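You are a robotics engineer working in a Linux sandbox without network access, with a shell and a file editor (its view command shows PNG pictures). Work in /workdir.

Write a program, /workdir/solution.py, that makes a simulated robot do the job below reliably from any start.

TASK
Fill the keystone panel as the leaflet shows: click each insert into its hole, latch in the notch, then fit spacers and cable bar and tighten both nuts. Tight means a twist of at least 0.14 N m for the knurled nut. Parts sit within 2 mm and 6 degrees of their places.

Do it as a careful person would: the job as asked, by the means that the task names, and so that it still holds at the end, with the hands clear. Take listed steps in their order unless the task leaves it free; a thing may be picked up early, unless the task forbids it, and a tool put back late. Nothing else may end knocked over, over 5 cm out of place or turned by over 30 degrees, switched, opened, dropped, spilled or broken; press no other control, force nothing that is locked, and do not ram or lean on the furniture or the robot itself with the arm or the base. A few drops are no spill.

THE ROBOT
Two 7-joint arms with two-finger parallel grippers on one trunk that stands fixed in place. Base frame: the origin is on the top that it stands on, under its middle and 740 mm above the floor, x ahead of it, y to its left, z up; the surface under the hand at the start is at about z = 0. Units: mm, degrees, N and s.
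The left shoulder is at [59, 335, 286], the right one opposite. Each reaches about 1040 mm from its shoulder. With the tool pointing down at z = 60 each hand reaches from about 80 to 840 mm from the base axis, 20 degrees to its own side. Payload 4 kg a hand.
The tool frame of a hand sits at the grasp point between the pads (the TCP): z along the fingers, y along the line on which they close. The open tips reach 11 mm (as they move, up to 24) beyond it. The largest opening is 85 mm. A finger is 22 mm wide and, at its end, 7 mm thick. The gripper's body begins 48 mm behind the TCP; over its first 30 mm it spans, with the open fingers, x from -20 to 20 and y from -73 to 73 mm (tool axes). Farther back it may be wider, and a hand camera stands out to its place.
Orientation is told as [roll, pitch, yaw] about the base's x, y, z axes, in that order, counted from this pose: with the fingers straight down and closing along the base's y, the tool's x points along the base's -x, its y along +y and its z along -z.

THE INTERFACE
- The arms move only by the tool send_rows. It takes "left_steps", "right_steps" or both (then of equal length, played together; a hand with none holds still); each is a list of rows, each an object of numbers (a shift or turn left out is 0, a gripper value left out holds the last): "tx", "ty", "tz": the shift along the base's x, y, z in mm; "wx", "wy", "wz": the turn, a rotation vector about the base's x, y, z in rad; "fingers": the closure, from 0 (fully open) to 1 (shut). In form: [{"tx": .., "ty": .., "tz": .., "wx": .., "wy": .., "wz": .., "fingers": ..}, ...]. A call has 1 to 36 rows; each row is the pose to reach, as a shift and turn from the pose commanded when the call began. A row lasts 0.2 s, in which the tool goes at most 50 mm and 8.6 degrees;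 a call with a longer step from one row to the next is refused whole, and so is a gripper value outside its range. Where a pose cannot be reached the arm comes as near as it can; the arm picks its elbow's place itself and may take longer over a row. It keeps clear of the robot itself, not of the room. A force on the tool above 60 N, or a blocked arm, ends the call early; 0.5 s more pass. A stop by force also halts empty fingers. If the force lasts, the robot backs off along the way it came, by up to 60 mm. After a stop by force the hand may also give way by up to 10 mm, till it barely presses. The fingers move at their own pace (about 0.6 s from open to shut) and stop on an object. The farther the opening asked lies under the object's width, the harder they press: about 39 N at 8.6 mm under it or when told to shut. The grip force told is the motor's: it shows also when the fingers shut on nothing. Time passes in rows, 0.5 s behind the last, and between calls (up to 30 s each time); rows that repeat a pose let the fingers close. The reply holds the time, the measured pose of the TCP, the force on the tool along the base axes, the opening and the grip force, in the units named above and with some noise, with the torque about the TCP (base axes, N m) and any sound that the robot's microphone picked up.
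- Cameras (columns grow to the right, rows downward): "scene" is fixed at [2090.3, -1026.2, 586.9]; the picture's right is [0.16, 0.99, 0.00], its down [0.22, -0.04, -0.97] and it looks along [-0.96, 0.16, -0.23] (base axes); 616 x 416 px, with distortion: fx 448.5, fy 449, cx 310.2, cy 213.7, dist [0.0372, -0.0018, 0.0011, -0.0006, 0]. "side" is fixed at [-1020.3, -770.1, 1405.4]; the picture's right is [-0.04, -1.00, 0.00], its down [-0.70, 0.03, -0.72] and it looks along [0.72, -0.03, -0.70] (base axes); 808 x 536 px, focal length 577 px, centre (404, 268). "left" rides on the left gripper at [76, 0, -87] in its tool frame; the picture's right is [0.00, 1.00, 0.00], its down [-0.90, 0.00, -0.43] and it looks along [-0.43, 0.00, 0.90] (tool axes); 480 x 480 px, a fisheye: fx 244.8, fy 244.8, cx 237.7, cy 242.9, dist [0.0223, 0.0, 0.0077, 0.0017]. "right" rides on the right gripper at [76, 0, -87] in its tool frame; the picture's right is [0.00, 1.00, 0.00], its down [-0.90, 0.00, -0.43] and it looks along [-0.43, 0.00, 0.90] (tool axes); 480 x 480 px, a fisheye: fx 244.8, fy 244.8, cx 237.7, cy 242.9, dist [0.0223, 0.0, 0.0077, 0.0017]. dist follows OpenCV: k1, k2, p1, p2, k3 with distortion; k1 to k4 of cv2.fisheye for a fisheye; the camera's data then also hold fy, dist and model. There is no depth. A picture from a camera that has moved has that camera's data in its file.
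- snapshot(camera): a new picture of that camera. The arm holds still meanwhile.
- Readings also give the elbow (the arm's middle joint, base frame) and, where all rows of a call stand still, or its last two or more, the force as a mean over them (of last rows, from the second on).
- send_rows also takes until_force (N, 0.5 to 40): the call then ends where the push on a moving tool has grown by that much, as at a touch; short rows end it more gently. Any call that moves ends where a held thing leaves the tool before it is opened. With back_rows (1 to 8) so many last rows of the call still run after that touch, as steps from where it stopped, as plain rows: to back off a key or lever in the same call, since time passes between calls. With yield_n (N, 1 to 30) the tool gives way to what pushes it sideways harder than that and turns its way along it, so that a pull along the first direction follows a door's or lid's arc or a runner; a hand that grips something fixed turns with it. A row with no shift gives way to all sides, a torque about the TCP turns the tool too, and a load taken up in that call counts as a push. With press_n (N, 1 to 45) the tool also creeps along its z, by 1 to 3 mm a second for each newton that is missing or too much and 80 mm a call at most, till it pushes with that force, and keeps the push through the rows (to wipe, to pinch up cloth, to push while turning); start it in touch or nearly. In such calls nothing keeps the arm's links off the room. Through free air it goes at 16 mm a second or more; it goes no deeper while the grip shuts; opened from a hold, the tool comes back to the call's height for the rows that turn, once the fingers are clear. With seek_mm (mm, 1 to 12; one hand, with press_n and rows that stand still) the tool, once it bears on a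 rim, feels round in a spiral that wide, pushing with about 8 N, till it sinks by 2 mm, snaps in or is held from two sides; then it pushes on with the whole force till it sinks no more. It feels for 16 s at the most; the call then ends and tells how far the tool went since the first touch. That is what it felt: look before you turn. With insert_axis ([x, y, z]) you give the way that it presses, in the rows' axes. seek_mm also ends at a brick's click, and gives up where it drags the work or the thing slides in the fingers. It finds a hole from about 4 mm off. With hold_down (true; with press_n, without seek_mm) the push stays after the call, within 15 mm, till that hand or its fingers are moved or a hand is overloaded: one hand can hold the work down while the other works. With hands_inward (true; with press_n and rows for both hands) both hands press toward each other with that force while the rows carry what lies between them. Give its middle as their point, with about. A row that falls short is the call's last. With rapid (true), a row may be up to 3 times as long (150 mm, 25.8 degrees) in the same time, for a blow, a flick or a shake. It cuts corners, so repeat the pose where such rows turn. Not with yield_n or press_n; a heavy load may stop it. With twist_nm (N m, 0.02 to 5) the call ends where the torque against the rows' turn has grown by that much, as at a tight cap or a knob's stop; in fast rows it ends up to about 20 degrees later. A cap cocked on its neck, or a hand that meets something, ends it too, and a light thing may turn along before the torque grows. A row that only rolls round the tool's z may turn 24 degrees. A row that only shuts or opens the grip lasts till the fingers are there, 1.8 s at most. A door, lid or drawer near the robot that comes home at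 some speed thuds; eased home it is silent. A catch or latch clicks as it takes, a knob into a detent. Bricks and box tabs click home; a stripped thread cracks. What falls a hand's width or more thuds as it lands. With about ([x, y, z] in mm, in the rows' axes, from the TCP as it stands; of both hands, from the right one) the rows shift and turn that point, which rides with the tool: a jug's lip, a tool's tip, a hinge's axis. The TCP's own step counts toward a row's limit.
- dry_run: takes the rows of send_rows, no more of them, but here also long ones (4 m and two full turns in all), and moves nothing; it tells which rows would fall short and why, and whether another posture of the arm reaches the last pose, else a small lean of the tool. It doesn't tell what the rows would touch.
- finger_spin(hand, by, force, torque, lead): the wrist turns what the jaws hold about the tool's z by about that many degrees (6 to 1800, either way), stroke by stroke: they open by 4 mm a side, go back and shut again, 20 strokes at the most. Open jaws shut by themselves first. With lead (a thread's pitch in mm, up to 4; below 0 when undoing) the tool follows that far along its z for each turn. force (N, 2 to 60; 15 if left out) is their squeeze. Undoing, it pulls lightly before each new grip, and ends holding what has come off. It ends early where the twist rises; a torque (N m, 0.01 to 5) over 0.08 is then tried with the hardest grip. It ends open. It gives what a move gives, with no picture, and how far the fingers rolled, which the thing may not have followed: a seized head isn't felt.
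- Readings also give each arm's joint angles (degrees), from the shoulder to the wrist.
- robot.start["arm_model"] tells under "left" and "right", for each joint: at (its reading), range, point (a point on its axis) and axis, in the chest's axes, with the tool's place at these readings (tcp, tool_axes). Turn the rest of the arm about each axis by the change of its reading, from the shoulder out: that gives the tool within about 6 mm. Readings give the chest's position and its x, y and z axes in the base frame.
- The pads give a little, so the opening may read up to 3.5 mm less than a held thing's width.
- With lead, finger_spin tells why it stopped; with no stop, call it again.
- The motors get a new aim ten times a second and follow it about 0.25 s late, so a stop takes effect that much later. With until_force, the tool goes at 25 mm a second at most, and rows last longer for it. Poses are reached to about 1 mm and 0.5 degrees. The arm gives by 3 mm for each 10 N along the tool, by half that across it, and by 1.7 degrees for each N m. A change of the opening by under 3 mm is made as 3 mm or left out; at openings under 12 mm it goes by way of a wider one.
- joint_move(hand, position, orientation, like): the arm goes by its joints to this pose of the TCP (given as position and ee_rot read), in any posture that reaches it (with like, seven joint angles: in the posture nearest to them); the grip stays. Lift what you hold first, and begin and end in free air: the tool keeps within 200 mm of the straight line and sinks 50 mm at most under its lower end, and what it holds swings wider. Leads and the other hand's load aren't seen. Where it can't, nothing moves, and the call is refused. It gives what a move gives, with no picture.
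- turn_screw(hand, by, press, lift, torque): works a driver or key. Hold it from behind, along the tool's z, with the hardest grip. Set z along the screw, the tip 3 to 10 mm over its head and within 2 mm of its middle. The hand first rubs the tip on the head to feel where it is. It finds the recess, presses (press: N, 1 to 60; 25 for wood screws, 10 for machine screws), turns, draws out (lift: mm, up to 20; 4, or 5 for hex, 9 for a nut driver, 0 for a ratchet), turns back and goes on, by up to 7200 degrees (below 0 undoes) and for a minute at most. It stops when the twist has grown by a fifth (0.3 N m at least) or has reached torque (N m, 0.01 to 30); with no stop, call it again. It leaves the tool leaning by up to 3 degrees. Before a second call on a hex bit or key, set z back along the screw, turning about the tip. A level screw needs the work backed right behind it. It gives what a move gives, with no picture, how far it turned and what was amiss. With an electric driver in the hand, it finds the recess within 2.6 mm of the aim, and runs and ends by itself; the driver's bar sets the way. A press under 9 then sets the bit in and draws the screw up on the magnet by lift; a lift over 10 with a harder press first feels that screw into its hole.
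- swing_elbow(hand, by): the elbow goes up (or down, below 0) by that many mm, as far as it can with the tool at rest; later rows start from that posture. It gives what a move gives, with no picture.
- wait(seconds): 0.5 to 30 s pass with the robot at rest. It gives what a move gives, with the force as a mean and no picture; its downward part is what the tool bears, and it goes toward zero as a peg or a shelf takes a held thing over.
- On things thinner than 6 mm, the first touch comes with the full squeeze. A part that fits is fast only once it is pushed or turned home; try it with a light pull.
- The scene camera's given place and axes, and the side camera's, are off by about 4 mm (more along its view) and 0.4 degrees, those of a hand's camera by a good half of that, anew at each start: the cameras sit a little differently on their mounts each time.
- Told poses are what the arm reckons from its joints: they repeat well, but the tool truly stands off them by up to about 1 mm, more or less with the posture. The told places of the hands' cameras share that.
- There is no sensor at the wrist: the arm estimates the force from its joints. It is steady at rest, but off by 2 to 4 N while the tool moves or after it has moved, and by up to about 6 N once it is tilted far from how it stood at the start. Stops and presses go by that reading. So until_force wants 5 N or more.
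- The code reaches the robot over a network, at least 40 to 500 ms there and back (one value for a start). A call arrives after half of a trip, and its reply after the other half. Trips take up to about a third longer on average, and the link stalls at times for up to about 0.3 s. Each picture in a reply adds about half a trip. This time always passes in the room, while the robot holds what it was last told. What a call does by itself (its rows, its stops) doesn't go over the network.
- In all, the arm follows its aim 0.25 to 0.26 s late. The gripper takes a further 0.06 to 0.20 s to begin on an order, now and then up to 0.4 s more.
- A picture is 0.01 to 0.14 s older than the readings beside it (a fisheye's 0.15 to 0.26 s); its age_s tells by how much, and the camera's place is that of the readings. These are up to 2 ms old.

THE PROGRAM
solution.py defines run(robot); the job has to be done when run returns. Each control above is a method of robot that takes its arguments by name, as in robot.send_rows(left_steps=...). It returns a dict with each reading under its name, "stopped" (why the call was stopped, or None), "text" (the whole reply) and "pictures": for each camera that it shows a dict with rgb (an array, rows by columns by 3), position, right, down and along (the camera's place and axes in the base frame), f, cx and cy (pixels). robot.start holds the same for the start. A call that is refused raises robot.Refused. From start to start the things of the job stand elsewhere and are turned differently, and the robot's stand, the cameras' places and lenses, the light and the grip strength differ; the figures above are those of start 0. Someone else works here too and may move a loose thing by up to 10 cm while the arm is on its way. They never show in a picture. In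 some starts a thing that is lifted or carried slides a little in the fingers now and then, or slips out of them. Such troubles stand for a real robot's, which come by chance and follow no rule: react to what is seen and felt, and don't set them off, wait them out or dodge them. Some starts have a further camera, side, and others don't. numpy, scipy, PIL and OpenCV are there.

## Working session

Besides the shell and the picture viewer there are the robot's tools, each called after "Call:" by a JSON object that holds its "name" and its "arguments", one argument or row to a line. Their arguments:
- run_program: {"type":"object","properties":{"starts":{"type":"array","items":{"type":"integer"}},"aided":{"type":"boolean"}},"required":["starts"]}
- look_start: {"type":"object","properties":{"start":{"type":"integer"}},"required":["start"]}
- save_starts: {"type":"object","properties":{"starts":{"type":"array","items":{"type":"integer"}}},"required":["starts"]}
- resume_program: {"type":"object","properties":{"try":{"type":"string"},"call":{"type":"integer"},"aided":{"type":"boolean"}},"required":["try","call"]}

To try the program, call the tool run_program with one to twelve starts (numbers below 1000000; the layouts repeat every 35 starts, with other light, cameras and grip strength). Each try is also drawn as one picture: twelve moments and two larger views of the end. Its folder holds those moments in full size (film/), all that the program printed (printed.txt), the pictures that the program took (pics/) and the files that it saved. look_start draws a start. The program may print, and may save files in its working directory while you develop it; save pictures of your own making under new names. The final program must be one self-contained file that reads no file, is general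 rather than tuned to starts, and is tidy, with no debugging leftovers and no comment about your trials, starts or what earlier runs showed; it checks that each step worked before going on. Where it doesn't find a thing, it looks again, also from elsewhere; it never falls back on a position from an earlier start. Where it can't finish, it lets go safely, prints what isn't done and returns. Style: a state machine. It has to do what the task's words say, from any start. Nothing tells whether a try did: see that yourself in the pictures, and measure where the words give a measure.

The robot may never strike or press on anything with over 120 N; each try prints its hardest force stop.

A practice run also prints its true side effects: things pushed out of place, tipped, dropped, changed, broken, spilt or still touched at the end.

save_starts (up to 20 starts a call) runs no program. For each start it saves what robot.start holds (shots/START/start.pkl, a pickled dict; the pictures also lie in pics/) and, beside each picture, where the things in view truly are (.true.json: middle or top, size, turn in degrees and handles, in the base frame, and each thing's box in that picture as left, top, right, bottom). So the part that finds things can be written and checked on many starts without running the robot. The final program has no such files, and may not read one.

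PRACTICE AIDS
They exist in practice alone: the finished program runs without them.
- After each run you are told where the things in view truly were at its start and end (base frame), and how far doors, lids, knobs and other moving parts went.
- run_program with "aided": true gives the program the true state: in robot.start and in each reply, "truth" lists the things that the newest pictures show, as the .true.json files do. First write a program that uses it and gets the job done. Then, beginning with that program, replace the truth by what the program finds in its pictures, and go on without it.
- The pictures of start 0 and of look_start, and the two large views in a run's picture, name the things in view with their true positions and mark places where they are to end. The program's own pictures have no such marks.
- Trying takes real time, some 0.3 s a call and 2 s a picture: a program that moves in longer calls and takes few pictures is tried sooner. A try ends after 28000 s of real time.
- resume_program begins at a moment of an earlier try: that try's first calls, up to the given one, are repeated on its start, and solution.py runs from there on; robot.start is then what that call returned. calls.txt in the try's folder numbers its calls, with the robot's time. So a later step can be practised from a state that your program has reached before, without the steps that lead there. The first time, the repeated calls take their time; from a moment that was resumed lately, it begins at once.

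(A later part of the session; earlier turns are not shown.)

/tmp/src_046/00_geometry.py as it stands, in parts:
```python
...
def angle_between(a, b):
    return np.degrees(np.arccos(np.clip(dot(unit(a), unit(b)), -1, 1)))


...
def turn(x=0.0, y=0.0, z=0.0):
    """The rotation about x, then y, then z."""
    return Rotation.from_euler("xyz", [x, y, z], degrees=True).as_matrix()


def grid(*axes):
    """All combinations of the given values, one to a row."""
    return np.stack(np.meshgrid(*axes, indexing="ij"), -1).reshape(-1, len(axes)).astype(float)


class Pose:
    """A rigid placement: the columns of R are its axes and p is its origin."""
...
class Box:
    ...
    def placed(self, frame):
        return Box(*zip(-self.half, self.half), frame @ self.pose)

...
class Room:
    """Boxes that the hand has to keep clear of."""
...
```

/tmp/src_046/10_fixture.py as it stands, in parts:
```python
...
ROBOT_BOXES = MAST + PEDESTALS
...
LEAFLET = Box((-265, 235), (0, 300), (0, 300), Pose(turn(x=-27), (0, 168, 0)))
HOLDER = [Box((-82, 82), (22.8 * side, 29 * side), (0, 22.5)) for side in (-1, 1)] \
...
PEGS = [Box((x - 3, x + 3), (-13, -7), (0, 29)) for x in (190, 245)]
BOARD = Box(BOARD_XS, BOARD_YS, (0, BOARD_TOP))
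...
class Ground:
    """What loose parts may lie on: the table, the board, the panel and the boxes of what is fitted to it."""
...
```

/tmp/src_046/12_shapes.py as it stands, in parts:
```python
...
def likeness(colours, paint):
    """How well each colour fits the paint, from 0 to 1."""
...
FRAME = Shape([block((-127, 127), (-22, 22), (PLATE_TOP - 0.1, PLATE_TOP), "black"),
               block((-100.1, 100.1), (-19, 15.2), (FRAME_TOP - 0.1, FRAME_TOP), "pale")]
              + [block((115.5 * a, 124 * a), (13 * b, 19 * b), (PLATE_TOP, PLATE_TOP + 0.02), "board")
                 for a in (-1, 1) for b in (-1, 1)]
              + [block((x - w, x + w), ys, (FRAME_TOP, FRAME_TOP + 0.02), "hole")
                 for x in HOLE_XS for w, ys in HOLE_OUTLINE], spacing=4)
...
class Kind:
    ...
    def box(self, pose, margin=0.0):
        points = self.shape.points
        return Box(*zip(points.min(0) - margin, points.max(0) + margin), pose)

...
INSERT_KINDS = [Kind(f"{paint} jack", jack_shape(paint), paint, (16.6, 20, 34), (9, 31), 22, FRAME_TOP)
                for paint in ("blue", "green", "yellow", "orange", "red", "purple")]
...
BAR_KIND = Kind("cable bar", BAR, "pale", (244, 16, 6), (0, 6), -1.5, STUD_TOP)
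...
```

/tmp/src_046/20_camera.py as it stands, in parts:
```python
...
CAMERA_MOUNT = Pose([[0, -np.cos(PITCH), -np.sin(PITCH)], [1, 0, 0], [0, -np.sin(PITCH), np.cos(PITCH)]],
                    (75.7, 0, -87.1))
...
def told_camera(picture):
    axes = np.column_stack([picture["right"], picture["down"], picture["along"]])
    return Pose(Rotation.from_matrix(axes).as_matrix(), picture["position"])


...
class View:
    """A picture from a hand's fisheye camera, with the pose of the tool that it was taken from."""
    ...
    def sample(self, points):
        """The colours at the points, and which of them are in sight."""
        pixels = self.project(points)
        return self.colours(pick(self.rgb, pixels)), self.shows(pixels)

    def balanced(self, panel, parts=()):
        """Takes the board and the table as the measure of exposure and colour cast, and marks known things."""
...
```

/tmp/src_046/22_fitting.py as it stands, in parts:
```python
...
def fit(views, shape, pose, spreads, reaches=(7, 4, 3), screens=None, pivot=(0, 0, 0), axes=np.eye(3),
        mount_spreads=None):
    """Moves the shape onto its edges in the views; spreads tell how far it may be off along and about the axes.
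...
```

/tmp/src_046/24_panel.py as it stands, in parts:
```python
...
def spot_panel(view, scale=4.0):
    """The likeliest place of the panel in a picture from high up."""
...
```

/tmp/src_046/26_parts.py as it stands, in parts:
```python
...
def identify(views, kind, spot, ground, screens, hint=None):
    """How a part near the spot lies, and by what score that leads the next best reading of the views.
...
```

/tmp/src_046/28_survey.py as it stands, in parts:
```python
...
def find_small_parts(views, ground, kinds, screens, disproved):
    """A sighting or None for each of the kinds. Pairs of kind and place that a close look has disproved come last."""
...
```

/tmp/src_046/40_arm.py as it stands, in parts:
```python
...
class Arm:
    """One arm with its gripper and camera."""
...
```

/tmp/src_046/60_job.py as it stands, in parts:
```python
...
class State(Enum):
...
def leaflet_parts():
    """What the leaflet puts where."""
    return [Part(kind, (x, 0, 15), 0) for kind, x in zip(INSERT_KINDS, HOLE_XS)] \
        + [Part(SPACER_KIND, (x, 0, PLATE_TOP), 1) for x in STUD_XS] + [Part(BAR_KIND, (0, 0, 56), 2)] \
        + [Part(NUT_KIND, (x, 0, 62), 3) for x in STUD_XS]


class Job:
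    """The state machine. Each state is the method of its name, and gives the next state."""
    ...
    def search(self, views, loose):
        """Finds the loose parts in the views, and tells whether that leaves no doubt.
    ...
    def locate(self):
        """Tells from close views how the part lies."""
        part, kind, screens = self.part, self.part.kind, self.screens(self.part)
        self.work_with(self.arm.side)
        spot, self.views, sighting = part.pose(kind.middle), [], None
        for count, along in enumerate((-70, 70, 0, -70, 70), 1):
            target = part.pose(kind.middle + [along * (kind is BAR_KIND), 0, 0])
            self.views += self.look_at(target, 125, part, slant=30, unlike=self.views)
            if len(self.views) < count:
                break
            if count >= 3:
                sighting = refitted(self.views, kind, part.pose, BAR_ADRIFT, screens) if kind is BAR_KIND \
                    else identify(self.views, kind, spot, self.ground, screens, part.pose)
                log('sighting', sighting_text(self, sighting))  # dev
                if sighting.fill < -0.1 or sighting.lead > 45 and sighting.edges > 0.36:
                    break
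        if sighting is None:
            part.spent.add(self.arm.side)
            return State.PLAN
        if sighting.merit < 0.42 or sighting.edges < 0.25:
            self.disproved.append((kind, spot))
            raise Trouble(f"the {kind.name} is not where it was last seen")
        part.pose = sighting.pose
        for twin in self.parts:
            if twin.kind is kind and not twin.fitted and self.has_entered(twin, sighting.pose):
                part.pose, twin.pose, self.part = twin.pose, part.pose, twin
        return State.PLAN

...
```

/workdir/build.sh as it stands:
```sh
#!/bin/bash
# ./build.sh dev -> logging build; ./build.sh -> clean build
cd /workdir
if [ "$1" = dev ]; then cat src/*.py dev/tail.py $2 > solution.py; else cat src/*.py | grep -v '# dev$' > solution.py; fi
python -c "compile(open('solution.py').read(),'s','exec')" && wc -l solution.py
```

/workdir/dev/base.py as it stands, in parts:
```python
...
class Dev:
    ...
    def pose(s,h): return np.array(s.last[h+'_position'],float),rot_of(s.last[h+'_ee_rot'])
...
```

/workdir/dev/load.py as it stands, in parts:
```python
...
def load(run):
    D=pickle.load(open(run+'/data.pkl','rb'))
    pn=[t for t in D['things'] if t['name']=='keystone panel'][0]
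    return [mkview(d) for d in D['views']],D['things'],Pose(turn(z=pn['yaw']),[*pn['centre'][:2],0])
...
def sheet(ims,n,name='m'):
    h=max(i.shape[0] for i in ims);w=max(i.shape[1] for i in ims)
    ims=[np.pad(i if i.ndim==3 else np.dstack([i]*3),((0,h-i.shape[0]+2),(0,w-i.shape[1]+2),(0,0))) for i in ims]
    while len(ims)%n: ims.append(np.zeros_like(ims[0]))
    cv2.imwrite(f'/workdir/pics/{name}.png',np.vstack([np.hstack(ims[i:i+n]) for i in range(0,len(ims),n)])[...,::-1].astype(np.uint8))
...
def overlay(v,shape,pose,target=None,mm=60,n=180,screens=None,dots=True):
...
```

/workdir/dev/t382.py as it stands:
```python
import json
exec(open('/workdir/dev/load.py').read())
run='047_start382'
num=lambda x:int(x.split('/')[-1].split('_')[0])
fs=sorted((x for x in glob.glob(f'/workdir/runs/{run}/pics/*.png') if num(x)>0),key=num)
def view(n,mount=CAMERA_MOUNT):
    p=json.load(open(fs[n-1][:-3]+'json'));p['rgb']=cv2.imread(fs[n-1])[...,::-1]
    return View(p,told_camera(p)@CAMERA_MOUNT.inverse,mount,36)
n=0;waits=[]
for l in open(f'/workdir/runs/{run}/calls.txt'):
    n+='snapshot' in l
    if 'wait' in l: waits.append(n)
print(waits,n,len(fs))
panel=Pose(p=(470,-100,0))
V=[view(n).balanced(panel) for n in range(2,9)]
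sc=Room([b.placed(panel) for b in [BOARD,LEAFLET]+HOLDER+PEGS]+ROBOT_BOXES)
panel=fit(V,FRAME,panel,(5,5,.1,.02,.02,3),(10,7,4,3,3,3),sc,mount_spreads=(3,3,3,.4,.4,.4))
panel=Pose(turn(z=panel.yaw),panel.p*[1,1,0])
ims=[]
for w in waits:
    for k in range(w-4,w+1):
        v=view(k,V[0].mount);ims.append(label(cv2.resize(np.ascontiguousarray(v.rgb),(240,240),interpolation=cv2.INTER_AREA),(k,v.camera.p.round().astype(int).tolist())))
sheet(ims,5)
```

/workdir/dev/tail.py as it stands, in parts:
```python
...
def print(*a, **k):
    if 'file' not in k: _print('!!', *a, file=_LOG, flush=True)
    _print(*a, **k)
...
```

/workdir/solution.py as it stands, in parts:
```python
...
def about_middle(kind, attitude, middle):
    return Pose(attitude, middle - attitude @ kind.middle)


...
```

View /workdir/pics/m.png

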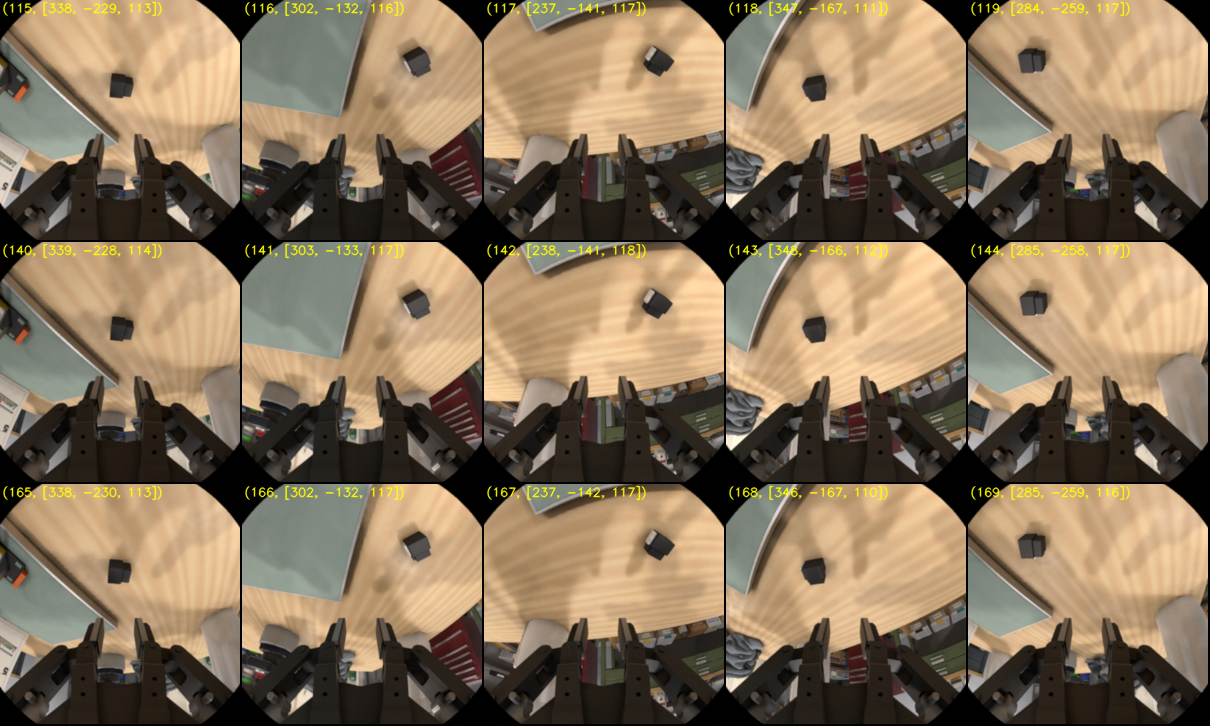

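```bash
cd /workdir && sed -n 1,125p src/26_parts.py; cat src/22_fitting.py | sed -n 1,81p; grep -n "def balanced" -A32 src/20_camera.py
```

```text
# ---------------------------------------------------------------- telling how a part lies

class Patch:
    """A square of a view round a point, seen straight on, with the gains of a shape's paints."""

    def __init__(self, view, shape, point, size, step):
        self.shape, self.eye, self.point, self.step = shape, view.camera.p, point, step
        sight = unit(point - self.eye)
        right = unit(np.cross(view.camera.R[:, 1], sight))
        self.axes = np.array([np.cross(sight, right), right])
        steps = np.arange(-(size // (2 * step)), size // (2 * step) + 1) * step
        points = point + grid(steps, steps).reshape(len(steps), -1, 2) @ self.axes
        self.rays = unit(points - self.eye)
        self.gains, _ = view.gains(points, shape.palette)

    def paints(self, pose, border=0):
        rays = self.rays[border:len(self.rays) - border, border:len(self.rays) - border]
        faces = self.shape.cast(pose.inverse(self.eye), rays.reshape(-1, 3) @ pose.R)[1]
        return self.shape.paints_at(pose)[faces].reshape(rays.shape[:2])

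    def gain(self, pose):
        """The summed gain of the posed shape, and the area that it covers."""
        paints = self.paints(pose)
        return (sum(gain[paints == paint].sum() for paint, gain in self.gains.items()) * self.step ** 2,
                np.sum(paints != "") * self.step ** 2)

    def shifted_gains(self, pose, shifts, border):
        """The summed gain of the posed shape for each of the shifts."""
        paints = self.paints(pose, border)
        total = sum(cv2.matchTemplate(gain.astype(np.float32), np.float32(paints == paint), cv2.TM_CCORR)
                    for paint, gain in self.gains.items())
        return pick(total, np.clip(border + shifts @ self.axes[::-1].T / self.step, 0, 2 * border)) * self.step ** 2


def attitudes(kind, leaning):
    """The ways that a part can rest on level ground, or lean on something."""
    if kind.is_round:
        tilts = (25, 65, 115, 150) if leaning else (0, 46, 90, 180) if kind is NUT_KIND else (0, 90)
        return [turn(y=tilt, z=yaw) for tilt in tilts for yaw in (range(0, 360, 20) if tilt % 180 else [0])]
    if leaning:
        lies = [(tilt, roll) for tilt in (25, 58, 122, 155) for roll in (0, 90, 180, 270)] \
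            + [(90, roll) for roll in range(30, 360, 30) if roll % 90]
    else:
        lies = [(0, 0), (180, 0), (90, 0), (90, 90), (90, 180), (90, 270)]
    return [turn(y=tilt, z=yaw) @ turn(z=roll) for tilt, roll in lies for yaw in range(0, 360, 20)]


def drop(kind, attitude):
    """How high a part's middle is above its lowest point."""
    return -((kind.shape.points - kind.middle) @ attitude[2]).min()


def about_middle(kind, attitude, middle):
    return Pose(attitude, middle - attitude @ kind.middle)


@dataclass
class Sighting:
    pose: Pose
    score: float
    edges: float
    fill: float
    lead: float = np.inf

    @property
    def merit(self):
        return self.edges + 0.3 * self.fill


def first_guesses(views, kind, spot, ground, leaning, count):
    """The poses near the spot in which the part's colours best match the views."""
    step, border = 1.6, 9
    size = np.linalg.norm(kind.size) + 2 * border * step
    patches = [Patch(view, kind.shape, spot, size, step) for view in views]
    places = spot + grid(np.arange(-12, 12.1, 1.5), np.arange(-12, 12.1, 1.5), [0])
    levels = sorted(set(ground.height(spot + grid((-16, 0, 16), (-16, 0, 16), [0]))))
    if leaning:
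        levels = np.unique(np.r_[levels, levels[0] + 4])
    guesses = []
    for attitude in attitudes(kind, leaning):
        middles = np.vstack([places * [1, 1, 0] + UP * (level + drop(kind, attitude)) for level in levels])
        pose = about_middle(kind, attitude, spot)
        gains = sum(patch.shifted_gains(pose, middles - spot, border) for patch in patches)
        gains[middles[:, 2] < ground.height(middles)] = -np.inf
        guesses.append((gains.max(), about_middle(kind, attitude, middles[gains.argmax()])))
    chosen = []
    for _, pose in sorted(guesses, key=lambda guess: -guess[0]):
        if len(chosen) < count and all(difference(kind, pose, other) > 28 for other in chosen):
            chosen.append(pose)
    return chosen


def difference(kind, a, b):
    """The angle between two poses of a part, apart from what its symmetry hides."""
    if not kind.is_round:
        return a.angle_to(b)
    angle = angle_between(a.R[:, 2], b.R[:, 2])
    return min(angle, 180 - angle) if kind is SPACER_KIND else angle


def patches_of(views, kind, pose):
    size = np.linalg.norm(kind.size) + 12
    return [Patch(view, kind.shape, pose(kind.middle), size, max(0.8, size / 120)) for view in views]


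def judge(views, kind, pose, patches, screens):
    gain, area = np.sum([patch.gain(pose) for patch in patches], axis=0)
    edges, _ = edge_support(views, kind.shape, pose, screens)
    return Sighting(pose, gain / len(views) + 600 * edges, edges, gain / max(area, 1))


def fit_part(views, kind, pose, spreads, reaches=(7, 4, 3), screens=None, axes=np.eye(3)):
    return fit(views, kind.shape, pose, spreads, reaches, screens, kind.middle, axes)


def refitted(views, kind, pose, spreads, screens):
    pose = fit_part(views, kind, pose, spreads, screens=screens, axes=pose.R)
    return judge(views, kind, pose, patches_of(views, kind, pose), screens)


RESTING, FREE, BAR_ADRIFT = (4, 4, 0.6, 1.5, 1.5, 15), (4, 4, 4, 15, 15, 15), (6, 6, 4, 15, 3, 3)




# ---------------------------------------------------------------- fitting shapes to pictures

class Evidence:
    """For each edge point of a posed shape: how much the picture looks like that edge, at steps across it."""

    def __init__(self, view, shape, pose, reach, screens, pivot=(0, 0, 0)):
        eye = view.camera.p
        points, across, paints, weights = shape.outline(pose, eye)
        pixels = view.project(points)
        keep = view.shows(pixels)
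        if screens is not None:
            keep &= ~screens.hide(eye, points)
        points, across, paints, pixels = points[keep], across[keep], paints[:, keep], pixels[keep]
        self.weights, self.offsets = weights[keep], np.arange(-reach, reach + 0.1, 0.5)

        rates = (view.project(points[:, None] + 0.1 * np.eye(3)) - pixels[:, None]) * 10
        along = np.einsum("nij,ni->nj", rates, np.cross(across, points - eye))
        normals = unit(along[:, ::-1] * [1, -1])
        gradients = dot(rates, normals[:, None])
        sign = np.sign(dot(gradients, across))[:, None]
        normals, gradients = normals * sign, gradients * sign
        self.by_pose = np.hstack([gradients, np.radians(np.cross(points - pose(pivot), gradients))])
        self.by_mount = -np.hstack([gradients @ view.tool.R,
                                    np.radians(np.cross(points - eye, gradients)) @ view.tool.R])

        lines = pixels[:, None] + normals[:, None] * np.arange(-reach - 2, reach + 2.1, 0.5)[:, None]
        rgb = pick(view.rgb, lines).astype(np.float32)
        before, after = (rgb[:, 1:-7] + rgb[:, 0:-8]) / 2, (rgb[:, 7:-1] + rgb[:, 8:]) / 2
        slope = np.linalg.norm(rgb[:, 5:-3] + rgb[:, 6:-2] - rgb[:, 3:-5] - rgb[:, 2:-6], axis=-1) / 3
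        contrast = slope / (rgb[:, 4:-4].mean(-1) + 30)
        crest = slope / (cv2.dilate(slope, np.ones((1, 7))) + 1e-3) if len(slope) else slope
        self.profiles = contrast ** 2 / (contrast ** 2 + 0.07 ** 2) * crest ** 6 * view.shows(lines[:, 4:-4])
        for own, other, colours in zip(paints, paints[::-1], (view.colours(before), view.colours(after))):
            for paint in np.unique(paints[paints != ""]):
                self.profiles[own == paint] *= 0.25 + 0.75 * likeness(colours[own == paint], paint) ** 0.5
                outside = (own == "") & (other == paint) & (paint != "mirror")
                self.profiles[outside] *= 1 - 0.7 * likeness(colours[outside], paint)

    def support(self):
        """How well each edge point is borne out where it is."""
        return (self.profiles * np.exp(-0.5 * (self.offsets / 0.9) ** 2)).max(1, initial=0)


def settle(evidence, rates, spreads, strayed, blurs):
    """The step that draws the edge points onto the edges, held back by how far each figure is expected to stray."""
    profiles, weights = np.vstack([e.profiles for e in evidence]), np.concatenate([e.weights for e in evidence])
    offsets, step, stiffness = evidence[0].offsets, np.zeros(len(spreads)), np.diag(1 / spreads ** 2)
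    for blur in blurs:
        pulls = profiles * np.exp(-0.5 * ((offsets - (rates @ step)[:, None]) / blur) ** 2)
        mass = pulls.sum(1)
        trust = weights * mass / (mass + 0.5) / (1 + blur ** 2)
        aims = pulls @ offsets / (mass + 1e-9)
        step = np.linalg.solve((rates.T * trust) @ rates + stiffness, rates.T @ (trust * aims) - stiffness @ strayed)
    return step


def fit(views, shape, pose, spreads, reaches=(7, 4, 3), screens=None, pivot=(0, 0, 0), axes=np.eye(3),
        mount_spreads=None):
    """Moves the shape onto its edges in the views; spreads tell how far it may be off along and about the axes.

    With mount_spreads their camera's mount is fitted too.
    """
    spreads = np.r_[spreads, () if mount_spreads is None else mount_spreads]
    strayed, axes = np.zeros(len(spreads)), np.kron(np.eye(2), axes)
    for reach in reaches:
        evidence = [Evidence(view, shape, pose, reach, screens, pivot) for view in views]
        rates = np.vstack([np.hstack([e.by_pose @ axes, e.by_mount]) for e in evidence])[:, :len(spreads)]
        step = settle(evidence, rates, spreads, strayed, np.geomspace(reach / 2, 0.8, 10))
        pose, strayed = pose.nudged(axes @ step[:6], pivot), strayed + step
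        for view in views if mount_spreads is not None else ():
            view.mount = view.mount.nudged(step[6:])
    return pose


def edge_support(views, shape, pose, screens=None):
    """The share of the shape's edges that the views bear out, and how many edge points are in sight."""
    evidence = [Evidence(view, shape, pose, 2, screens) for view in views]
    total = sum(e.weights.sum() for e in evidence)
    return sum(e.weights @ e.support() for e in evidence) / max(total, 1), total
76:    def balanced(self, panel, parts=()):
77-        """Takes the board and the table as the measure of exposure and colour cast, and marks known things."""
78-        points = panel(grid(np.arange(-420, 421, 12), np.arange(-226, 161, 12), [0]))
79-        points[:, 2] = Ground(panel).height(points)
80-        self.balance[:] = 0
81-        colours, seen = self.sample(points)
82-        seen &= (angle_between(self.camera.p - points, UP) < 60) & (points[:, 2] <= BOARD_TOP)
83-        if seen.any():
84-            self.balance[:] = np.median((colours - WOOD * (points[:, 2:] == 0))[seen], axis=0)
85-        self.scenery, square = {}, np.ones((5, 5), np.uint8)
86-        for pieces, paints in scenery(panel, parts):
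87-            mask = self.mask(pieces)
88-            beside, near = ~cv2.erode(mask, square), cv2.dilate(mask, square)
89-            self.scenery = {paint: behind & beside for paint, behind in self.scenery.items()}
90-            self.scenery |= {paint: self.scenery.get(paint, 0) | near for paint in paints}
91-        return self
92-
93-    def mask(self, pieces):
94-        """Where the pieces show in the picture."""
95-        mask = np.zeros_like(self.free)
96-        ahead = (self.camera.inverse(pieces)[..., 2] > 0).all(1)
97-        for corners in self.project(pieces[ahead]).round().astype(np.int32):
98-            cv2.fillConvexPoly(mask, cv2.convexHull(corners), 255)
99-        return mask
100-
101-    def gains(self, points, paints):
102-        """For each paint: the logarithm of the odds that it shows at the points rather than the background."""
103-        pixels = self.project(points)
104-        colours, seen = self.colours(pick(self.rgb, pixels)), self.shows(pixels)
105-        background = np.maximum(np.maximum(likeness(colours, "board"), likeness(colours, "wood")), 0.08)
106-        covered = np.zeros(seen.shape, bool)
107-        for paint, mask in self.scenery.items():
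108-            inside = pick(mask, pixels) > 127
```

```bash
cd /workdir && cat > dev/t382b.py <<'E'
exec(open('/workdir/dev/t382.py').read().split("ims=[]")[0])
kind=INSERT_KINDS[-1];ims=[]
for w in waits:
    W=[view(k,V[0].mount).balanced(panel) for k in range(w-4,w+1)]
    spot=np.array([275,-196,9.])
    h=identify(W,kind,spot,Ground(panel),sc,None)
    s=identify(W,kind,spot,Ground(panel),sc,h.pose)
    print(w,s.pose(kind.middle),s.pose.R[:,2],'merit',round(s.merit,2),'edges',round(s.edges,2),'fill',round(s.fill,2),'lead',round(s.lead))
    if w==waits[0]: ims+=[overlay(v,kind.shape,s.pose,mm=50,n=220) for v in W]
sheet(ims,5)
E
python dev/t382b.py
```

```text
[119, 144, 169] 243 243
119 [ 275.7  -195.05    9.  ] [0.61 0.79 0.01] merit 0.5 edges 0.3 fill 0.67 lead 86
144 [ 275.93 -194.96    9.31] [0.61 0.79 0.01] merit 0.47 edges 0.28 fill 0.64 lead 53
169 [ 275.65 -194.9     9.3 ] [0.61 0.79 0.01] merit 0.47 edges 0.28 fill 0.65 lead 63
```

View /workdir/pics/m.png

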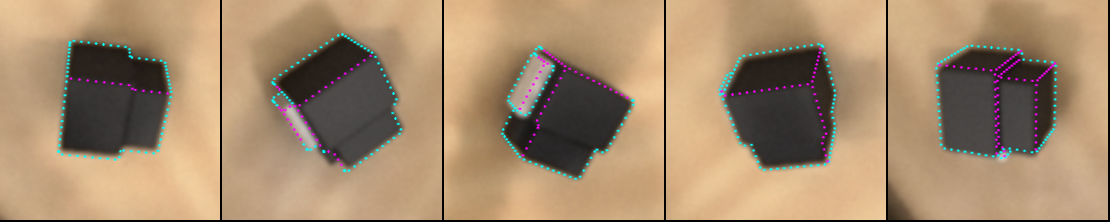

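```bash
cd /workdir && python - <<'E'
import glob,re,numpy as np,collections
acc=collections.defaultdict(list);rej=[];chk=collections.defaultdict(list)
for f in sorted(glob.glob('runs/0[2-4]*_start*/log.txt')):
    if int(f[5:8])<21: continue
    state=name=last=None
    for l in open(f):
        m=re.match(r'([A-Z_]+) (.*?) call',l)
        if m:
            if state=='LOCATE' and last and m.group(1)=='PLAN': acc[name.split()[-1]].append(last)
            if state=='CHECK' and last and m.group(1)=='CHOOSE': chk[name.split()[-1]].append(last)
            state,name,last=m.group(1),m.group(2),None
        m=re.search(r'(?:sighting|check) .* e (\S+) f (\S+)',l)
        if m: last=(float(m.group(1)),float(m.group(2)),f[5:-8])
        if 'not where it was last seen' in l and last: rej.append((name.split()[-1],*last))
for k,v in acc.items():
    v.sort(key=lambda t:t[0]+.3*t[1]);e=np.array([t[0] for t in v])
    print(k,len(v),'edges pct1/5/50',np.percentile(e,[1,5,50]).round(2),'lowest merit',[(a,b) for a,b,_ in v[:4]])
print('rejected');print([(k[:3],a,b,r[:3]+r[9:]) for k,a,b,r in sorted(rej,key=lambda t:-(t[1]+.3*t[2]))])
for k,v in chk.items(): print('check',k,len(v),sorted(t[0] for t in v)[:5])
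E
cat >> dev/t382b.py <<'E'
for v in W:
    c,seen=v.sample(s.pose(kind.middle)+grid((-3,0,3),(-3,0,3),[0]));print(v.balance,np.median(c,0),likeness(c,'black').mean().round(2))
E
python dev/t382b.py | tail -5; sed -n 108,113p src/20_camera.py; grep -n "def colours" -A6 src/20_camera.py; grep -n "disproved" src/28_survey.py
```

```text
insert 215 edges pct1/5/50 [0.35 0.38 0.58] lowest merit [(0.35, 0.45), (0.37, 0.49), (0.47, 0.25), (0.37, 0.61)]
jack 1091 edges pct1/5/50 [0.43 0.47 0.56] lowest merit [(0.4, 0.36), (0.29, 1.35), (0.39, 1.26), (0.41, 1.23)]
coupler 86 edges pct1/5/50 [0.38 0.42 0.53] lowest merit [(0.38, 0.47), (0.38, 0.54), (0.4, 0.53), (0.44, 0.43)]
spacer 171 edges pct1/5/50 [0.38 0.48 0.63] lowest merit [(0.37, 0.64), (0.38, 0.84), (0.37, 0.88), (0.63, 0.17)]
bar 103 edges pct1/5/50 [0.43 0.47 0.6 ] lowest merit [(0.5, 0.13), (0.53, 0.16), (0.52, 0.2), (0.5, 0.32)]
nut 218 edges pct1/5/50 [0.32 0.37 0.57] lowest merit [(0.46, -0.04), (0.38, 0.27), (0.56, -0.01), (0.57, -0.02)]
rejected
[('ins', 0.22, 1.36, '041195'), ('ins', 0.21, 1.32, '041195'), ('ins', 0.21, 1.31, '041195'), ('cou', 0.21, 0.89, '041195'), ('ins', 0.18, 0.98, '041195'), ('bar', 0.56, -0.33, '029108'), ('bar', 0.56, -0.34, '029108'), ('bar', 0.54, -0.33, '029108'), ('ins', 0.13, 0.93, '041195'), ('ins', 0.25, 0.47, '021117'), ('cou', 0.16, 0.69, '041195'), ('cou', 0.18, 0.62, '041192'), ('bar', 0.46, -0.33, '029108'), ('ins', 0.22, 0.46, '021117'), ('jac', 0.11, 0.79, '041192'), ('ins', 0.18, 0.55, '041195'), ('ins', 0.17, 0.58, '021117'), ('cou', 0.23, 0.36, '041195'), ('cou', 0.22, 0.39, '041192'), ('ins', 0.15, 0.59, '021117'), ('cou', 0.22, 0.29, '041192'), ('cou', 0.16, 0.45, '041195'), ('cou', 0.18, 0.33, '038166'), ('cou', 0.15, 0.42, '041195'), ('nut', 0.3, -0.12, '033157'),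 ('cou', 0.14, 0.31, '041195'), ('jac', 0.17, 0.03, '041195'), ('cou', 0.13, 0.05, '041195'), ('nut', 0.17, -0.11, '033157'), ('bar', 0.23, -0.51, '029108'), ('bar', 0.32, -0.85, '029108'), ('nut', 0.09, -0.4, '031108'), ('jac', 0.05, -0.44, '039170'), ('nut', 0.01, -0.49, '033159'), ('bar', 0.1, -0.96, '029108'), ('jac', 0.03, -0.88, '040164'), ('jac', 0.02, -1.04, '046280'), ('jac', 0.02, -1.1, '043214')]
check jack 361 [0.41, 0.41, 0.42, 0.42, 0.43]
check coupler 57 [0.36, 0.36, 0.36, 0.37, 0.38]
check insert 61 [0.46, 0.48, 0.5, 0.5, 0.5]
check spacer 105 [0.48, 0.49, 0.49, 0.5, 0.51]
check bar 54 [0.44, 0.45, 0.45, 0.46, 0.46]
check nut 110 [0.34, 0.47, 0.47, 0.48, 0.49]
[ 4.96 -0.07 -0.06] [-0.91  0.1   0.05] 0.95
[ 4.98 -0.07 -0.07] [-0.48  0.1   0.06] 0.53
[ 4.9  -0.06 -0.08] [-0.92  0.1   0.08] 0.95
[ 4.98 -0.07 -0.07] [-0.95  0.1   0.05] 0.98
[ 4.96 -0.07 -0.07] [-0.61  0.11  0.05] 0.95
            inside = pick(mask, pixels) > 127
            covered |= inside
            background[inside] = np.maximum(background[inside], likeness(colours[inside], paint) if paint else 1)
        gains = {paint: np.clip(np.log((likeness(colours, paint) + 0.02) / background), -1.5, 1.5) for paint in paints}
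        return {paint: np.where(covered, np.maximum(gain, -0.3), gain) * seen * TELLING.get(paint, 1)
                for paint, gain in gains.items()}, seen
68:    def colours(self, rgb):
69-        return np.log(rgb.astype(np.float32) + 8) @ TO_COLOUR - self.balance
70-
71-    def sample(self, points):
72-        """The colours at the points, and which of them are in sight."""
73-        pixels = self.project(points)
74-        return self.colours(pick(self.rgb, pixels)), self.shows(pixels)
92:def find_small_parts(views, ground, kinds, screens, disproved):
93:    """A sighting or None for each of the kinds. Pairs of kind and place that a close look has disproved come last."""
104:                                         for other, where in disproved)
```

```bash
cd /workdir && cat > dev/t382c.py <<'E'
exec(open('/workdir/dev/t382.py').read().split("ims=[]")[0])
kind=INSERT_KINDS[-1]
st=pickle.load(open('/workdir/shots/32/start.pkl','rb'))
parts=leaflet_parts()
known=[(q.kind.box(panel@Pose(p=q.seat),1),q.kind.paints) for q in parts[:7]]
for a,w in ((waits[0],waits[1]),(waits[1],waits[2])):
    S=[view(k,V[0].mount).balanced(panel,known) for k in range(a+1,w-4)]
    found=find_small_parts(S,Ground(panel),[q.kind for q in parts[7:] if q.kind is not BAR_KIND],sc,[])
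    h=found[0];print(len(S),'survey',h.pose(kind.middle),h.pose.R[:,2],h.pose.R[:,1],round(h.score))
    W=[view(k,V[0].mount).balanced(panel,known) for k in range(w-4,w+1)]
    for n in (3,4,5):
        s=identify(W[:n],kind,h.pose(kind.middle),Ground(panel),sc,h.pose)
        print('  ',n,s.pose(kind.middle),s.pose.R[:,2],s.pose.R[:,1],'merit',round(s.merit,2),'edges',round(s.edges,2),'fill',round(s.fill,2),'lead',round(s.lead))
E
python dev/t382c.py; awk '/snapshot/{n++; if(n==114) print}' runs/047_start382/calls.txt; awk '/snapshot/{n++; if(n==119) print}' runs/047_start382/calls.txt
```

```text
[119, 144, 169] 243 243
20 survey [ 277.58 -193.57   11.09] [ 0.01 -0.05 -1.  ] [ 0.81 -0.58  0.04] 529
   3 [ 276.1  -194.76    9.44] [0.6  0.8  0.02] [ 0.8 -0.6 -0. ] merit 0.54 edges 0.32 fill 0.73 lead 93
   4 [ 276.12 -194.95    9.22] [0.61 0.79 0.02] [ 0.79 -0.61 -0.  ] merit 0.49 edges 0.29 fill 0.67 lead 71
   5 [ 275.92 -194.96    9.31] [0.61 0.79 0.01] [ 0.79 -0.61 -0.  ] merit 0.47 edges 0.28 fill 0.64 lead 56
20 survey [ 276.59 -194.65   10.43] [-0.02 -0.06 -1.  ] [ 0.72 -0.7   0.03] 567
   3 [ 275.91 -194.78    9.48] [0.6  0.8  0.02] [ 0.8  -0.6  -0.01] merit 0.54 edges 0.32 fill 0.73 lead 111
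   4 [ 275.87 -194.86    9.35] [0.61 0.8  0.01] [ 0.8  -0.61 -0.01] merit 0.49 edges 0.29 fill 0.66 lead 76
   5 [ 275.65 -194.9     9.3 ] [0.61 0.79 0.01] [ 0.79 -0.61 -0.02] merit 0.47 edges 0.28 fill 0.65 lead 67
601 778.1 s snapshot
616 794.8 s snapshot
```

```bash
cd /workdir && python - <<'E'
f='src/60_job.py';s=open(f).read()
old="""        if sighting.merit < 0.42 or sighting.edges < 0.25:
"""
new="""        repeats = sum(other is kind and np.linalg.norm(where - spot) < 12 for other, where in self.disproved)
        if min(sighting.merit / 0.42, sighting.edges / 0.25) < 0.8 ** min(repeats, 2):
"""
assert old in s
s=s.replace(old,new)
old='''        """Tells from close views how the part lies."""
'''
new='''        """Tells from close views how the part lies.

        Soft pictures score low, so less is asked where surveys keep pointing to the same spot.
        """
'''
assert old in s
s=s.replace(old,new)
open(f,'w').write(s)
E
sed -n 92,114p src/28_survey.py
(echo "FITTED_N, DROPS = 7, []"; cat dev/inject.py; cat <<'E'
_choose = Job.choose
Job.choose = lambda self: State.LEAVE if self.parts[7].fitted else _choose(self)
E
) > /tmp/inj.py && ./build.sh dev /tmp/inj.py
```

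```text
def find_small_parts(views, ground, kinds, screens, disproved):
    """A sighting or None for each of the kinds. Pairs of kind and place that a close look has disproved come last."""
    places = survey_places(ground.panel)
    paints = {kind.paint for kind in kinds}
    maps = paint_maps(views, ground, places, paints - {"pale"}, [12]) \
        | paint_maps(views, ground, places, paints & {"pale"}, (8, 15, 28))
    claims = []
    for kind in set(kinds):
        count = sum(other.paint == kind.paint for other in kinds) + {"pale": 3, "black": 2}.get(kind.paint, 1)
        spots = [place + UP * (ground.height(place) + 10) for place in peaks(maps[kind.paint], places, count + 8)]
        for sighting in claims_for(views, ground, kind, spots, count, screens):
            sighting.score -= 1000 * sum(other is kind and np.linalg.norm(sighting.pose(kind.middle) - where) < 15
                                         for other, where in disproved)
            claims.append((kind, sighting))
    found, taken = [None] * len(kinds), []
    for kind, sighting in sorted(claims, key=lambda claim: -claim[1].score):
        middle = sighting.pose(kind.middle)
        vacant = [k for k, other in enumerate(kinds) if other is kind and found[k] is None]
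        if vacant and all(np.linalg.norm((middle - other)[:2]) > 15 for other in taken):
            found[vacant[0]] = sighting
            taken.append(middle)
    log('found', [(k.name, round(s.score), round(s.edges, 2), round(s.fill, 2)) for k, s in zip(kinds, found) if s], level=2)  # dev
    return found
2298 solution.py
```

Call:
{"name": "resume_program", "arguments": {
  "try": "047_start382",
  "call": 601
}}

```text
start 382: the program ran to its end; ended at 938 s after 137 calls; force stops 0; side effects: none; picture: runs/048_start382/film.png
truly, at the start (base frame, mm): bar spacer middle [644.0, -194.0, 20.0], turned 16.0 degrees; bar spacer middle [780.0, -23.0, 20.0], turned -132.0 degrees; cable bar middle [470.0, 36.0, 26.0], turned 0.0 degrees; panel jack middle [716.0, 26.0, 23.0], turned 127.0 degrees; panel jack middle [303.0, -87.0, 23.0], turned -2.0 degrees; panel jack middle [330.0, -26.0, 31.0], turned 12.0 degrees; coax coupler middle [498.0, -26.0, 31.0], turned -5.0 degrees; panel jack middle [159.0, -22.0, 9.0], turned 32.0 degrees; panel jack middle [806.0, -93.0, 9.0], turned 98.0 degrees; panel jack middle [538.0, -167.0, 10.0], turned -75.0 degrees; blanking insert middle [275.0, -196.0, 9.0], turned -130.0 degrees; knurled nut middle [679.0, -73.0, 22.0], turned 83.0 degrees; knurled nut middle [496.0, -152.0, 8.0], turned 87.0 degrees; keystone panel leaflet middle [453.0, 187.0, 133.0], turned -1.0 degrees; keystone panel middle [470.0, -100.0, 41.0], turned 0.0 degrees; panel work board middle [470.0, -38.0, 14.0], turned 0.0 degrees
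truly, at the end (base frame, mm): bar spacer middle [644.0, -194.0, 20.0], turned 16.0 degrees; bar spacer middle [780.0, -23.0, 20.0], turned -132.0 degrees; cable bar middle [470.0, 36.0, 26.0], turned 0.0 degrees; panel jack middle [387.0, -100.0, 32.0], turned 0.0 degrees; panel jack middle [411.0, -100.0, 32.0], turned 0.0 degrees; panel jack middle [434.0, -100.0, 33.0], turned -1.0 degrees; coax coupler middle [459.0, -100.0, 32.0], turned 0.0 degrees; panel jack middle [482.0, -100.0, 33.0], turned 0.0 degrees; panel jack middle [507.0, -100.0, 32.0], turned -1.0 degrees; panel jack middle [531.0, -101.0, 32.0], turned 0.0 degrees; blanking insert middle [555.0, -101.0, 26.0], turned 0.0 degrees; knurled nut middle [679.0, -73.0, 22.0], turned 83.0 degrees; knurled nut middle [496.0, -152.0, 8.0], turned 87.0 degrees; keystone panel middle [471.0, -100.0, 41.0], turned 0.0 degrees; panel work board middle [470.0, -38.0, 14.0], turned 0.0 degrees; keystone panel leaflet middle [453.0, 187.0, 133.0], turned -1.0 degrees
Not done: spacer, spacer, cable bar, nut, nut
calls 134 pics 31 t 938.3 cpu 15
```

```bash
cd /workdir && ./build.sh && grep -v "claim\|found\|elbow" runs/048_start382/log.txt | grep "calibrated\|sighting\|check\|!!\|^LOCATE\|^SURVEY" | cut -c1-125 | head -30
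```

```text
2174 solution.py
SURVEY  call 6 pic 0 t 790.4 cpu 1 right J[ 39  24  24  76 -20  88 -60]
    calibrated right 7 [ 470.34 -100.06    0.07] -0.16 [-0.6   0.01  4.63] (np.float64(0.46771588822417404), np.float64(1348.
LOCATE blanking insert call 58 pic 17 t 834.4 cpu 7 right J[ 31  18 -15 123 -16  40 102]
    sighting [-195.   -96.5    7.3] tilt 90 yaw 27 e 0.30 f 0.65 lead 67
    sighting [-195.   -96.6    7.3] tilt 90 yaw -48 e 0.29 f 0.62 lead 65
    sighting [-194.8  -96.6    7.5] tilt 90 yaw -16 e 0.33 f 0.71 lead 114
LOCATE blanking insert call 92 pic 23 t 887.8 cpu 14 right J[ 26  63 -11  73 -19  92 153]
    sighting [-178.9   77.8   24. ] tilt 1 yaw -0 e 0.54 f 1.17 lead 194
    check [83.9 -0.2 25.5] tilt 3 yaw 2 e 0.51 f 0.17 lead inf 0.6 3.9
!! Not done: spacer, spacer, cable bar, nut, nut
```

```bash
cd /workdir && python - <<'E'
f='src/28_survey.py';s=open(f).read()
old="""            sighting.score -= 1000 * sum(other is kind and np.linalg.norm(sighting.pose(kind.middle) - where) < 15
                                         for other, where in disproved)
"""
assert old in s
s=s.replace(old,"""            sighting.score -= 1000 * times_disproved(disproved, kind, sighting.pose(kind.middle))
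""")
s=s.replace("def find_small_parts(",'''def times_disproved(disproved, kind, place):
    return sum(other is kind and np.linalg.norm(place - where) < 15 for other, where in disproved)


def find_small_parts(''')
open(f,'w').write(s)
f='src/60_job.py';s=open(f).read()
old="""        repeats = sum(other is kind and np.linalg.norm(where - spot) < 12 for other, where in self.disproved)
        if min(sighting.merit / 0.42, sighting.edges / 0.25) < 0.8 ** min(repeats, 2):
"""
assert old in s
s=s.replace(old,"""        demand = 0.8 ** min(times_disproved(self.disproved, kind, spot), 2)
        if sighting.merit < 0.42 * demand or sighting.edges < 0.25 * demand:
""")
open(f,'w').write(s)
E
cat > dev/t382d.py <<'E'
exec(open('/workdir/dev/t382.py').read().split("ims=[]")[0])
from types import SimpleNamespace as NS
sighting_text=lambda j,s:f'e {s.edges:.2f} merit {s.merit:.2f}'
LEVEL=0
for name,spot,dz in (('true spot, camera 2 mm off',[276,-195,9],2),('true spot, 3 mm off',[276,-195,9],3),('empty spot',[310,-215,9],0)):
    J=Job.__new__(Job);J.parts=leaflet_parts();J.part=J.parts[7];J.panel=panel;J.disproved=[];J.arm=NS(side='right');J.work_with=lambda s:None
    res=[]
    for w in waits:
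        it=iter(range(w-4,w+1));m=Pose(V[0].mount.R,V[0].mount.p+[dz*.4,0,dz])
        J.look_at=lambda *a,**k:[view(next(it),m).balanced(panel)]
        J.part.pose=about_middle(J.part.kind,np.eye(3),np.array(spot,float))
        try: res.append(J.locate().name)
        except Trouble: res.append('rejected')
    print(name,res)
E
python dev/t382d.py; ./build.sh; awk 'length>120' solution.py | wc -l; grep -c "# dev\|truth\|open(" solution.py; md5sum solution.py; rm -rf /tmp/src_049; cp -r src /tmp/src_049
```

```text
[119, 144, 169] 243 243
true spot, camera 2 mm off ['PLAN', 'PLAN', 'PLAN']
true spot, 3 mm off ['PLAN', 'PLAN', 'PLAN']
empty spot ['rejected', 'rejected', 'rejected']
2177 solution.py
0
0
a49c34300e4adab79e844d4ee83c0318  solution.py
```

```bash
cd /workdir && sed -i "s/for name,spot,dz in .*/for name,spot,dz in [(f'true spot, mount off {d}',[276,-195,9],d) for d in (-2,-3,-4,6)]:/" dev/t382d.py && python dev/t382d.py
```

```text
[119, 144, 169] 243 243
true spot, mount off -2 ['rejected', 'rejected', 'PLAN']
true spot, mount off -3 ['rejected', 'PLAN', 'rejected']
true spot, mount off -4 ['PLAN', 'rejected', 'PLAN']
true spot, mount off 6 ['PLAN', 'PLAN', 'rejected']
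```

```bash
cd /workdir && sed -i "s/try: res.append(J.locate().name)/try: J.locate();p=J.part.pose;res.append(('ok',p(J.part.kind.middle).round().astype(int).tolist(),int(angle_between(p.R[:,2],np.array([.61,.79,0]))),int(angle_between(p.R[:,1],np.array([.79,-.61,0])))))/" dev/t382d.py && python dev/t382d.py; grep -h "calibrated right" runs/04[136]_*/log.txt | sed 's/.*\] [^ ]* \[\(.*\)\] (np.float64(\(....\).*/\1 \2/' | awk '{print $3}' | sort -n | tr '\n' ' '
```

```text
[119, 144, 169] 243 243
true spot, mount off -2 ['rejected', 'rejected', ('ok', [276, -194, 13], 88, 3)]
true spot, mount off -3 ['rejected', ('ok', [277, -194, 10], 87, 1), 'rejected']
true spot, mount off -4 [('ok', [275, -195, 12], 1, 92), 'rejected', ('ok', [276, -194, 12], 1, 91)]
true spot, mount off 6 [('ok', [276, -195, 3], 0, 0), ('ok', [276, -195, 4], 0, 0), 'rejected']
-5.99 -3.31 -3.21 -3.03 -2.96 -2.27 -2.18 -1.6 -1.48 -1.45 -1.36 -1.27 -1.25 -1.23 -1.05 -0.73 -0.66 -0.64 -0.59 -0.29 -0.26 -0.19 0.09 0.11 0.13 0.2 0.25 0.3 0.47 0.7 0.95 1.32 1.35 1.85 2.09 4.26 
```

Call:
{"name": "save_starts", "arguments": {
  "starts": [382]
}}

```text
shots/382: start.pkl, pics/000_scene.true.json, pics/000_right.true.json, pics/000_left.true.json, pics/000_side.true.json
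```

```bash
cd /workdir && cat > dev/t382e.py <<'E'
import json
exec(open('/workdir/dev/load.py').read())
from types import SimpleNamespace as NS
run='047_start382'
arm=Arm(NS(start=pickle.load(open('/workdir/shots/382/start.pkl','rb'))),'right');print('offset',arm.camera_offset)
num=lambda x:int(x.split('/')[-1].split('_')[0])
fs=sorted((x for x in glob.glob(f'/workdir/runs/{run}/pics/*.png') if num(x)>0),key=num)
def view(n,mount=CAMERA_MOUNT):
    p=json.load(open(fs[n-1][:-3]+'json'));p['rgb']=cv2.imread(fs[n-1])[...,::-1]
    t=told_camera(p)@CAMERA_MOUNT.inverse
    return View(p,Pose(t.R,t.p-arm.camera_offset),mount,36)
v=view(1);panel=spot_panel(v);panel=fit([v.balanced(panel)],FRAME,panel,(5,5,.1,.1,.1,3),(5,3,3))
V=[view(n).balanced(panel) for n in range(2,9)]
sc=Room([b.placed(panel) for b in [BOARD,LEAFLET]+HOLDER+PEGS]+ROBOT_BOXES)
panel=fit(V,FRAME,panel,(5,5,.1,.02,.02,3),(10,7,4,3,3,3),sc,mount_spreads=(3,3,3,.4,.4,.4))
panel=Pose(turn(z=panel.yaw),panel.p*[1,1,0]);mount=V[0].mount;print(panel.p,mount.p-CAMERA_MOUNT.p)
kind=INSERT_KINDS[-1];parts=leaflet_parts()
known=[(q.kind.box(panel@Pose(p=q.seat),1),q.kind.paints) for q in parts[:7]]
if __name__=='__main__':
  for a,w in ((119,144),(144,169),(169,194)):
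    S=[view(k,mount).balanced(panel,known) for k in range(a+1,a+21)]
    h=find_small_parts(S,Ground(panel),[q.kind for q in parts[7:] if q.kind is not BAR_KIND],sc,[])[0]
    W=[view(k,mount).balanced(panel,known) for k in range(w-4,w+1)]
    for n in (3,5):
        s=identify(W[:n],kind,h.pose(kind.middle),Ground(panel),sc,h.pose)
        print(w,n,s.pose(kind.middle),int(angle_between(s.pose.R[:,2],np.array([.61,.79,0]))),int(angle_between(s.pose.R[:,1],np.array([.79,-.61,0]))),'merit',round(s.merit,2),'edges',round(s.edges,2),'fill',round(s.fill,2),'lead',round(s.lead))
E
python dev/t382e.py
```

```text
offset [0.2  0.87 1.3 ]
[470.06 -99.89  -0.  ] [-2.48  0.77  3.13]
144 3 [ 275.92 -195.61    9.36] 0 0 merit 0.55 edges 0.33 fill 0.73 lead 102
144 5 [ 276.52 -194.87   10.73] 88 2 merit 0.41 edges 0.2 fill 0.69 lead 5
169 3 [ 275.75 -195.66    9.36] 1 0 merit 0.54 edges 0.32 fill 0.73 lead 101
169 5 [ 276.26 -194.44   11.24] 86 2 merit 0.39 edges 0.19 fill 0.67 lead 9
194 3 [ 275.78 -195.87    8.97] 1 0 merit 0.55 edges 0.32 fill 0.76 lead 109
194 5 [ 275.66 -195.89    8.95] 0 0 merit 0.5 edges 0.3 fill 0.67 lead 79
```

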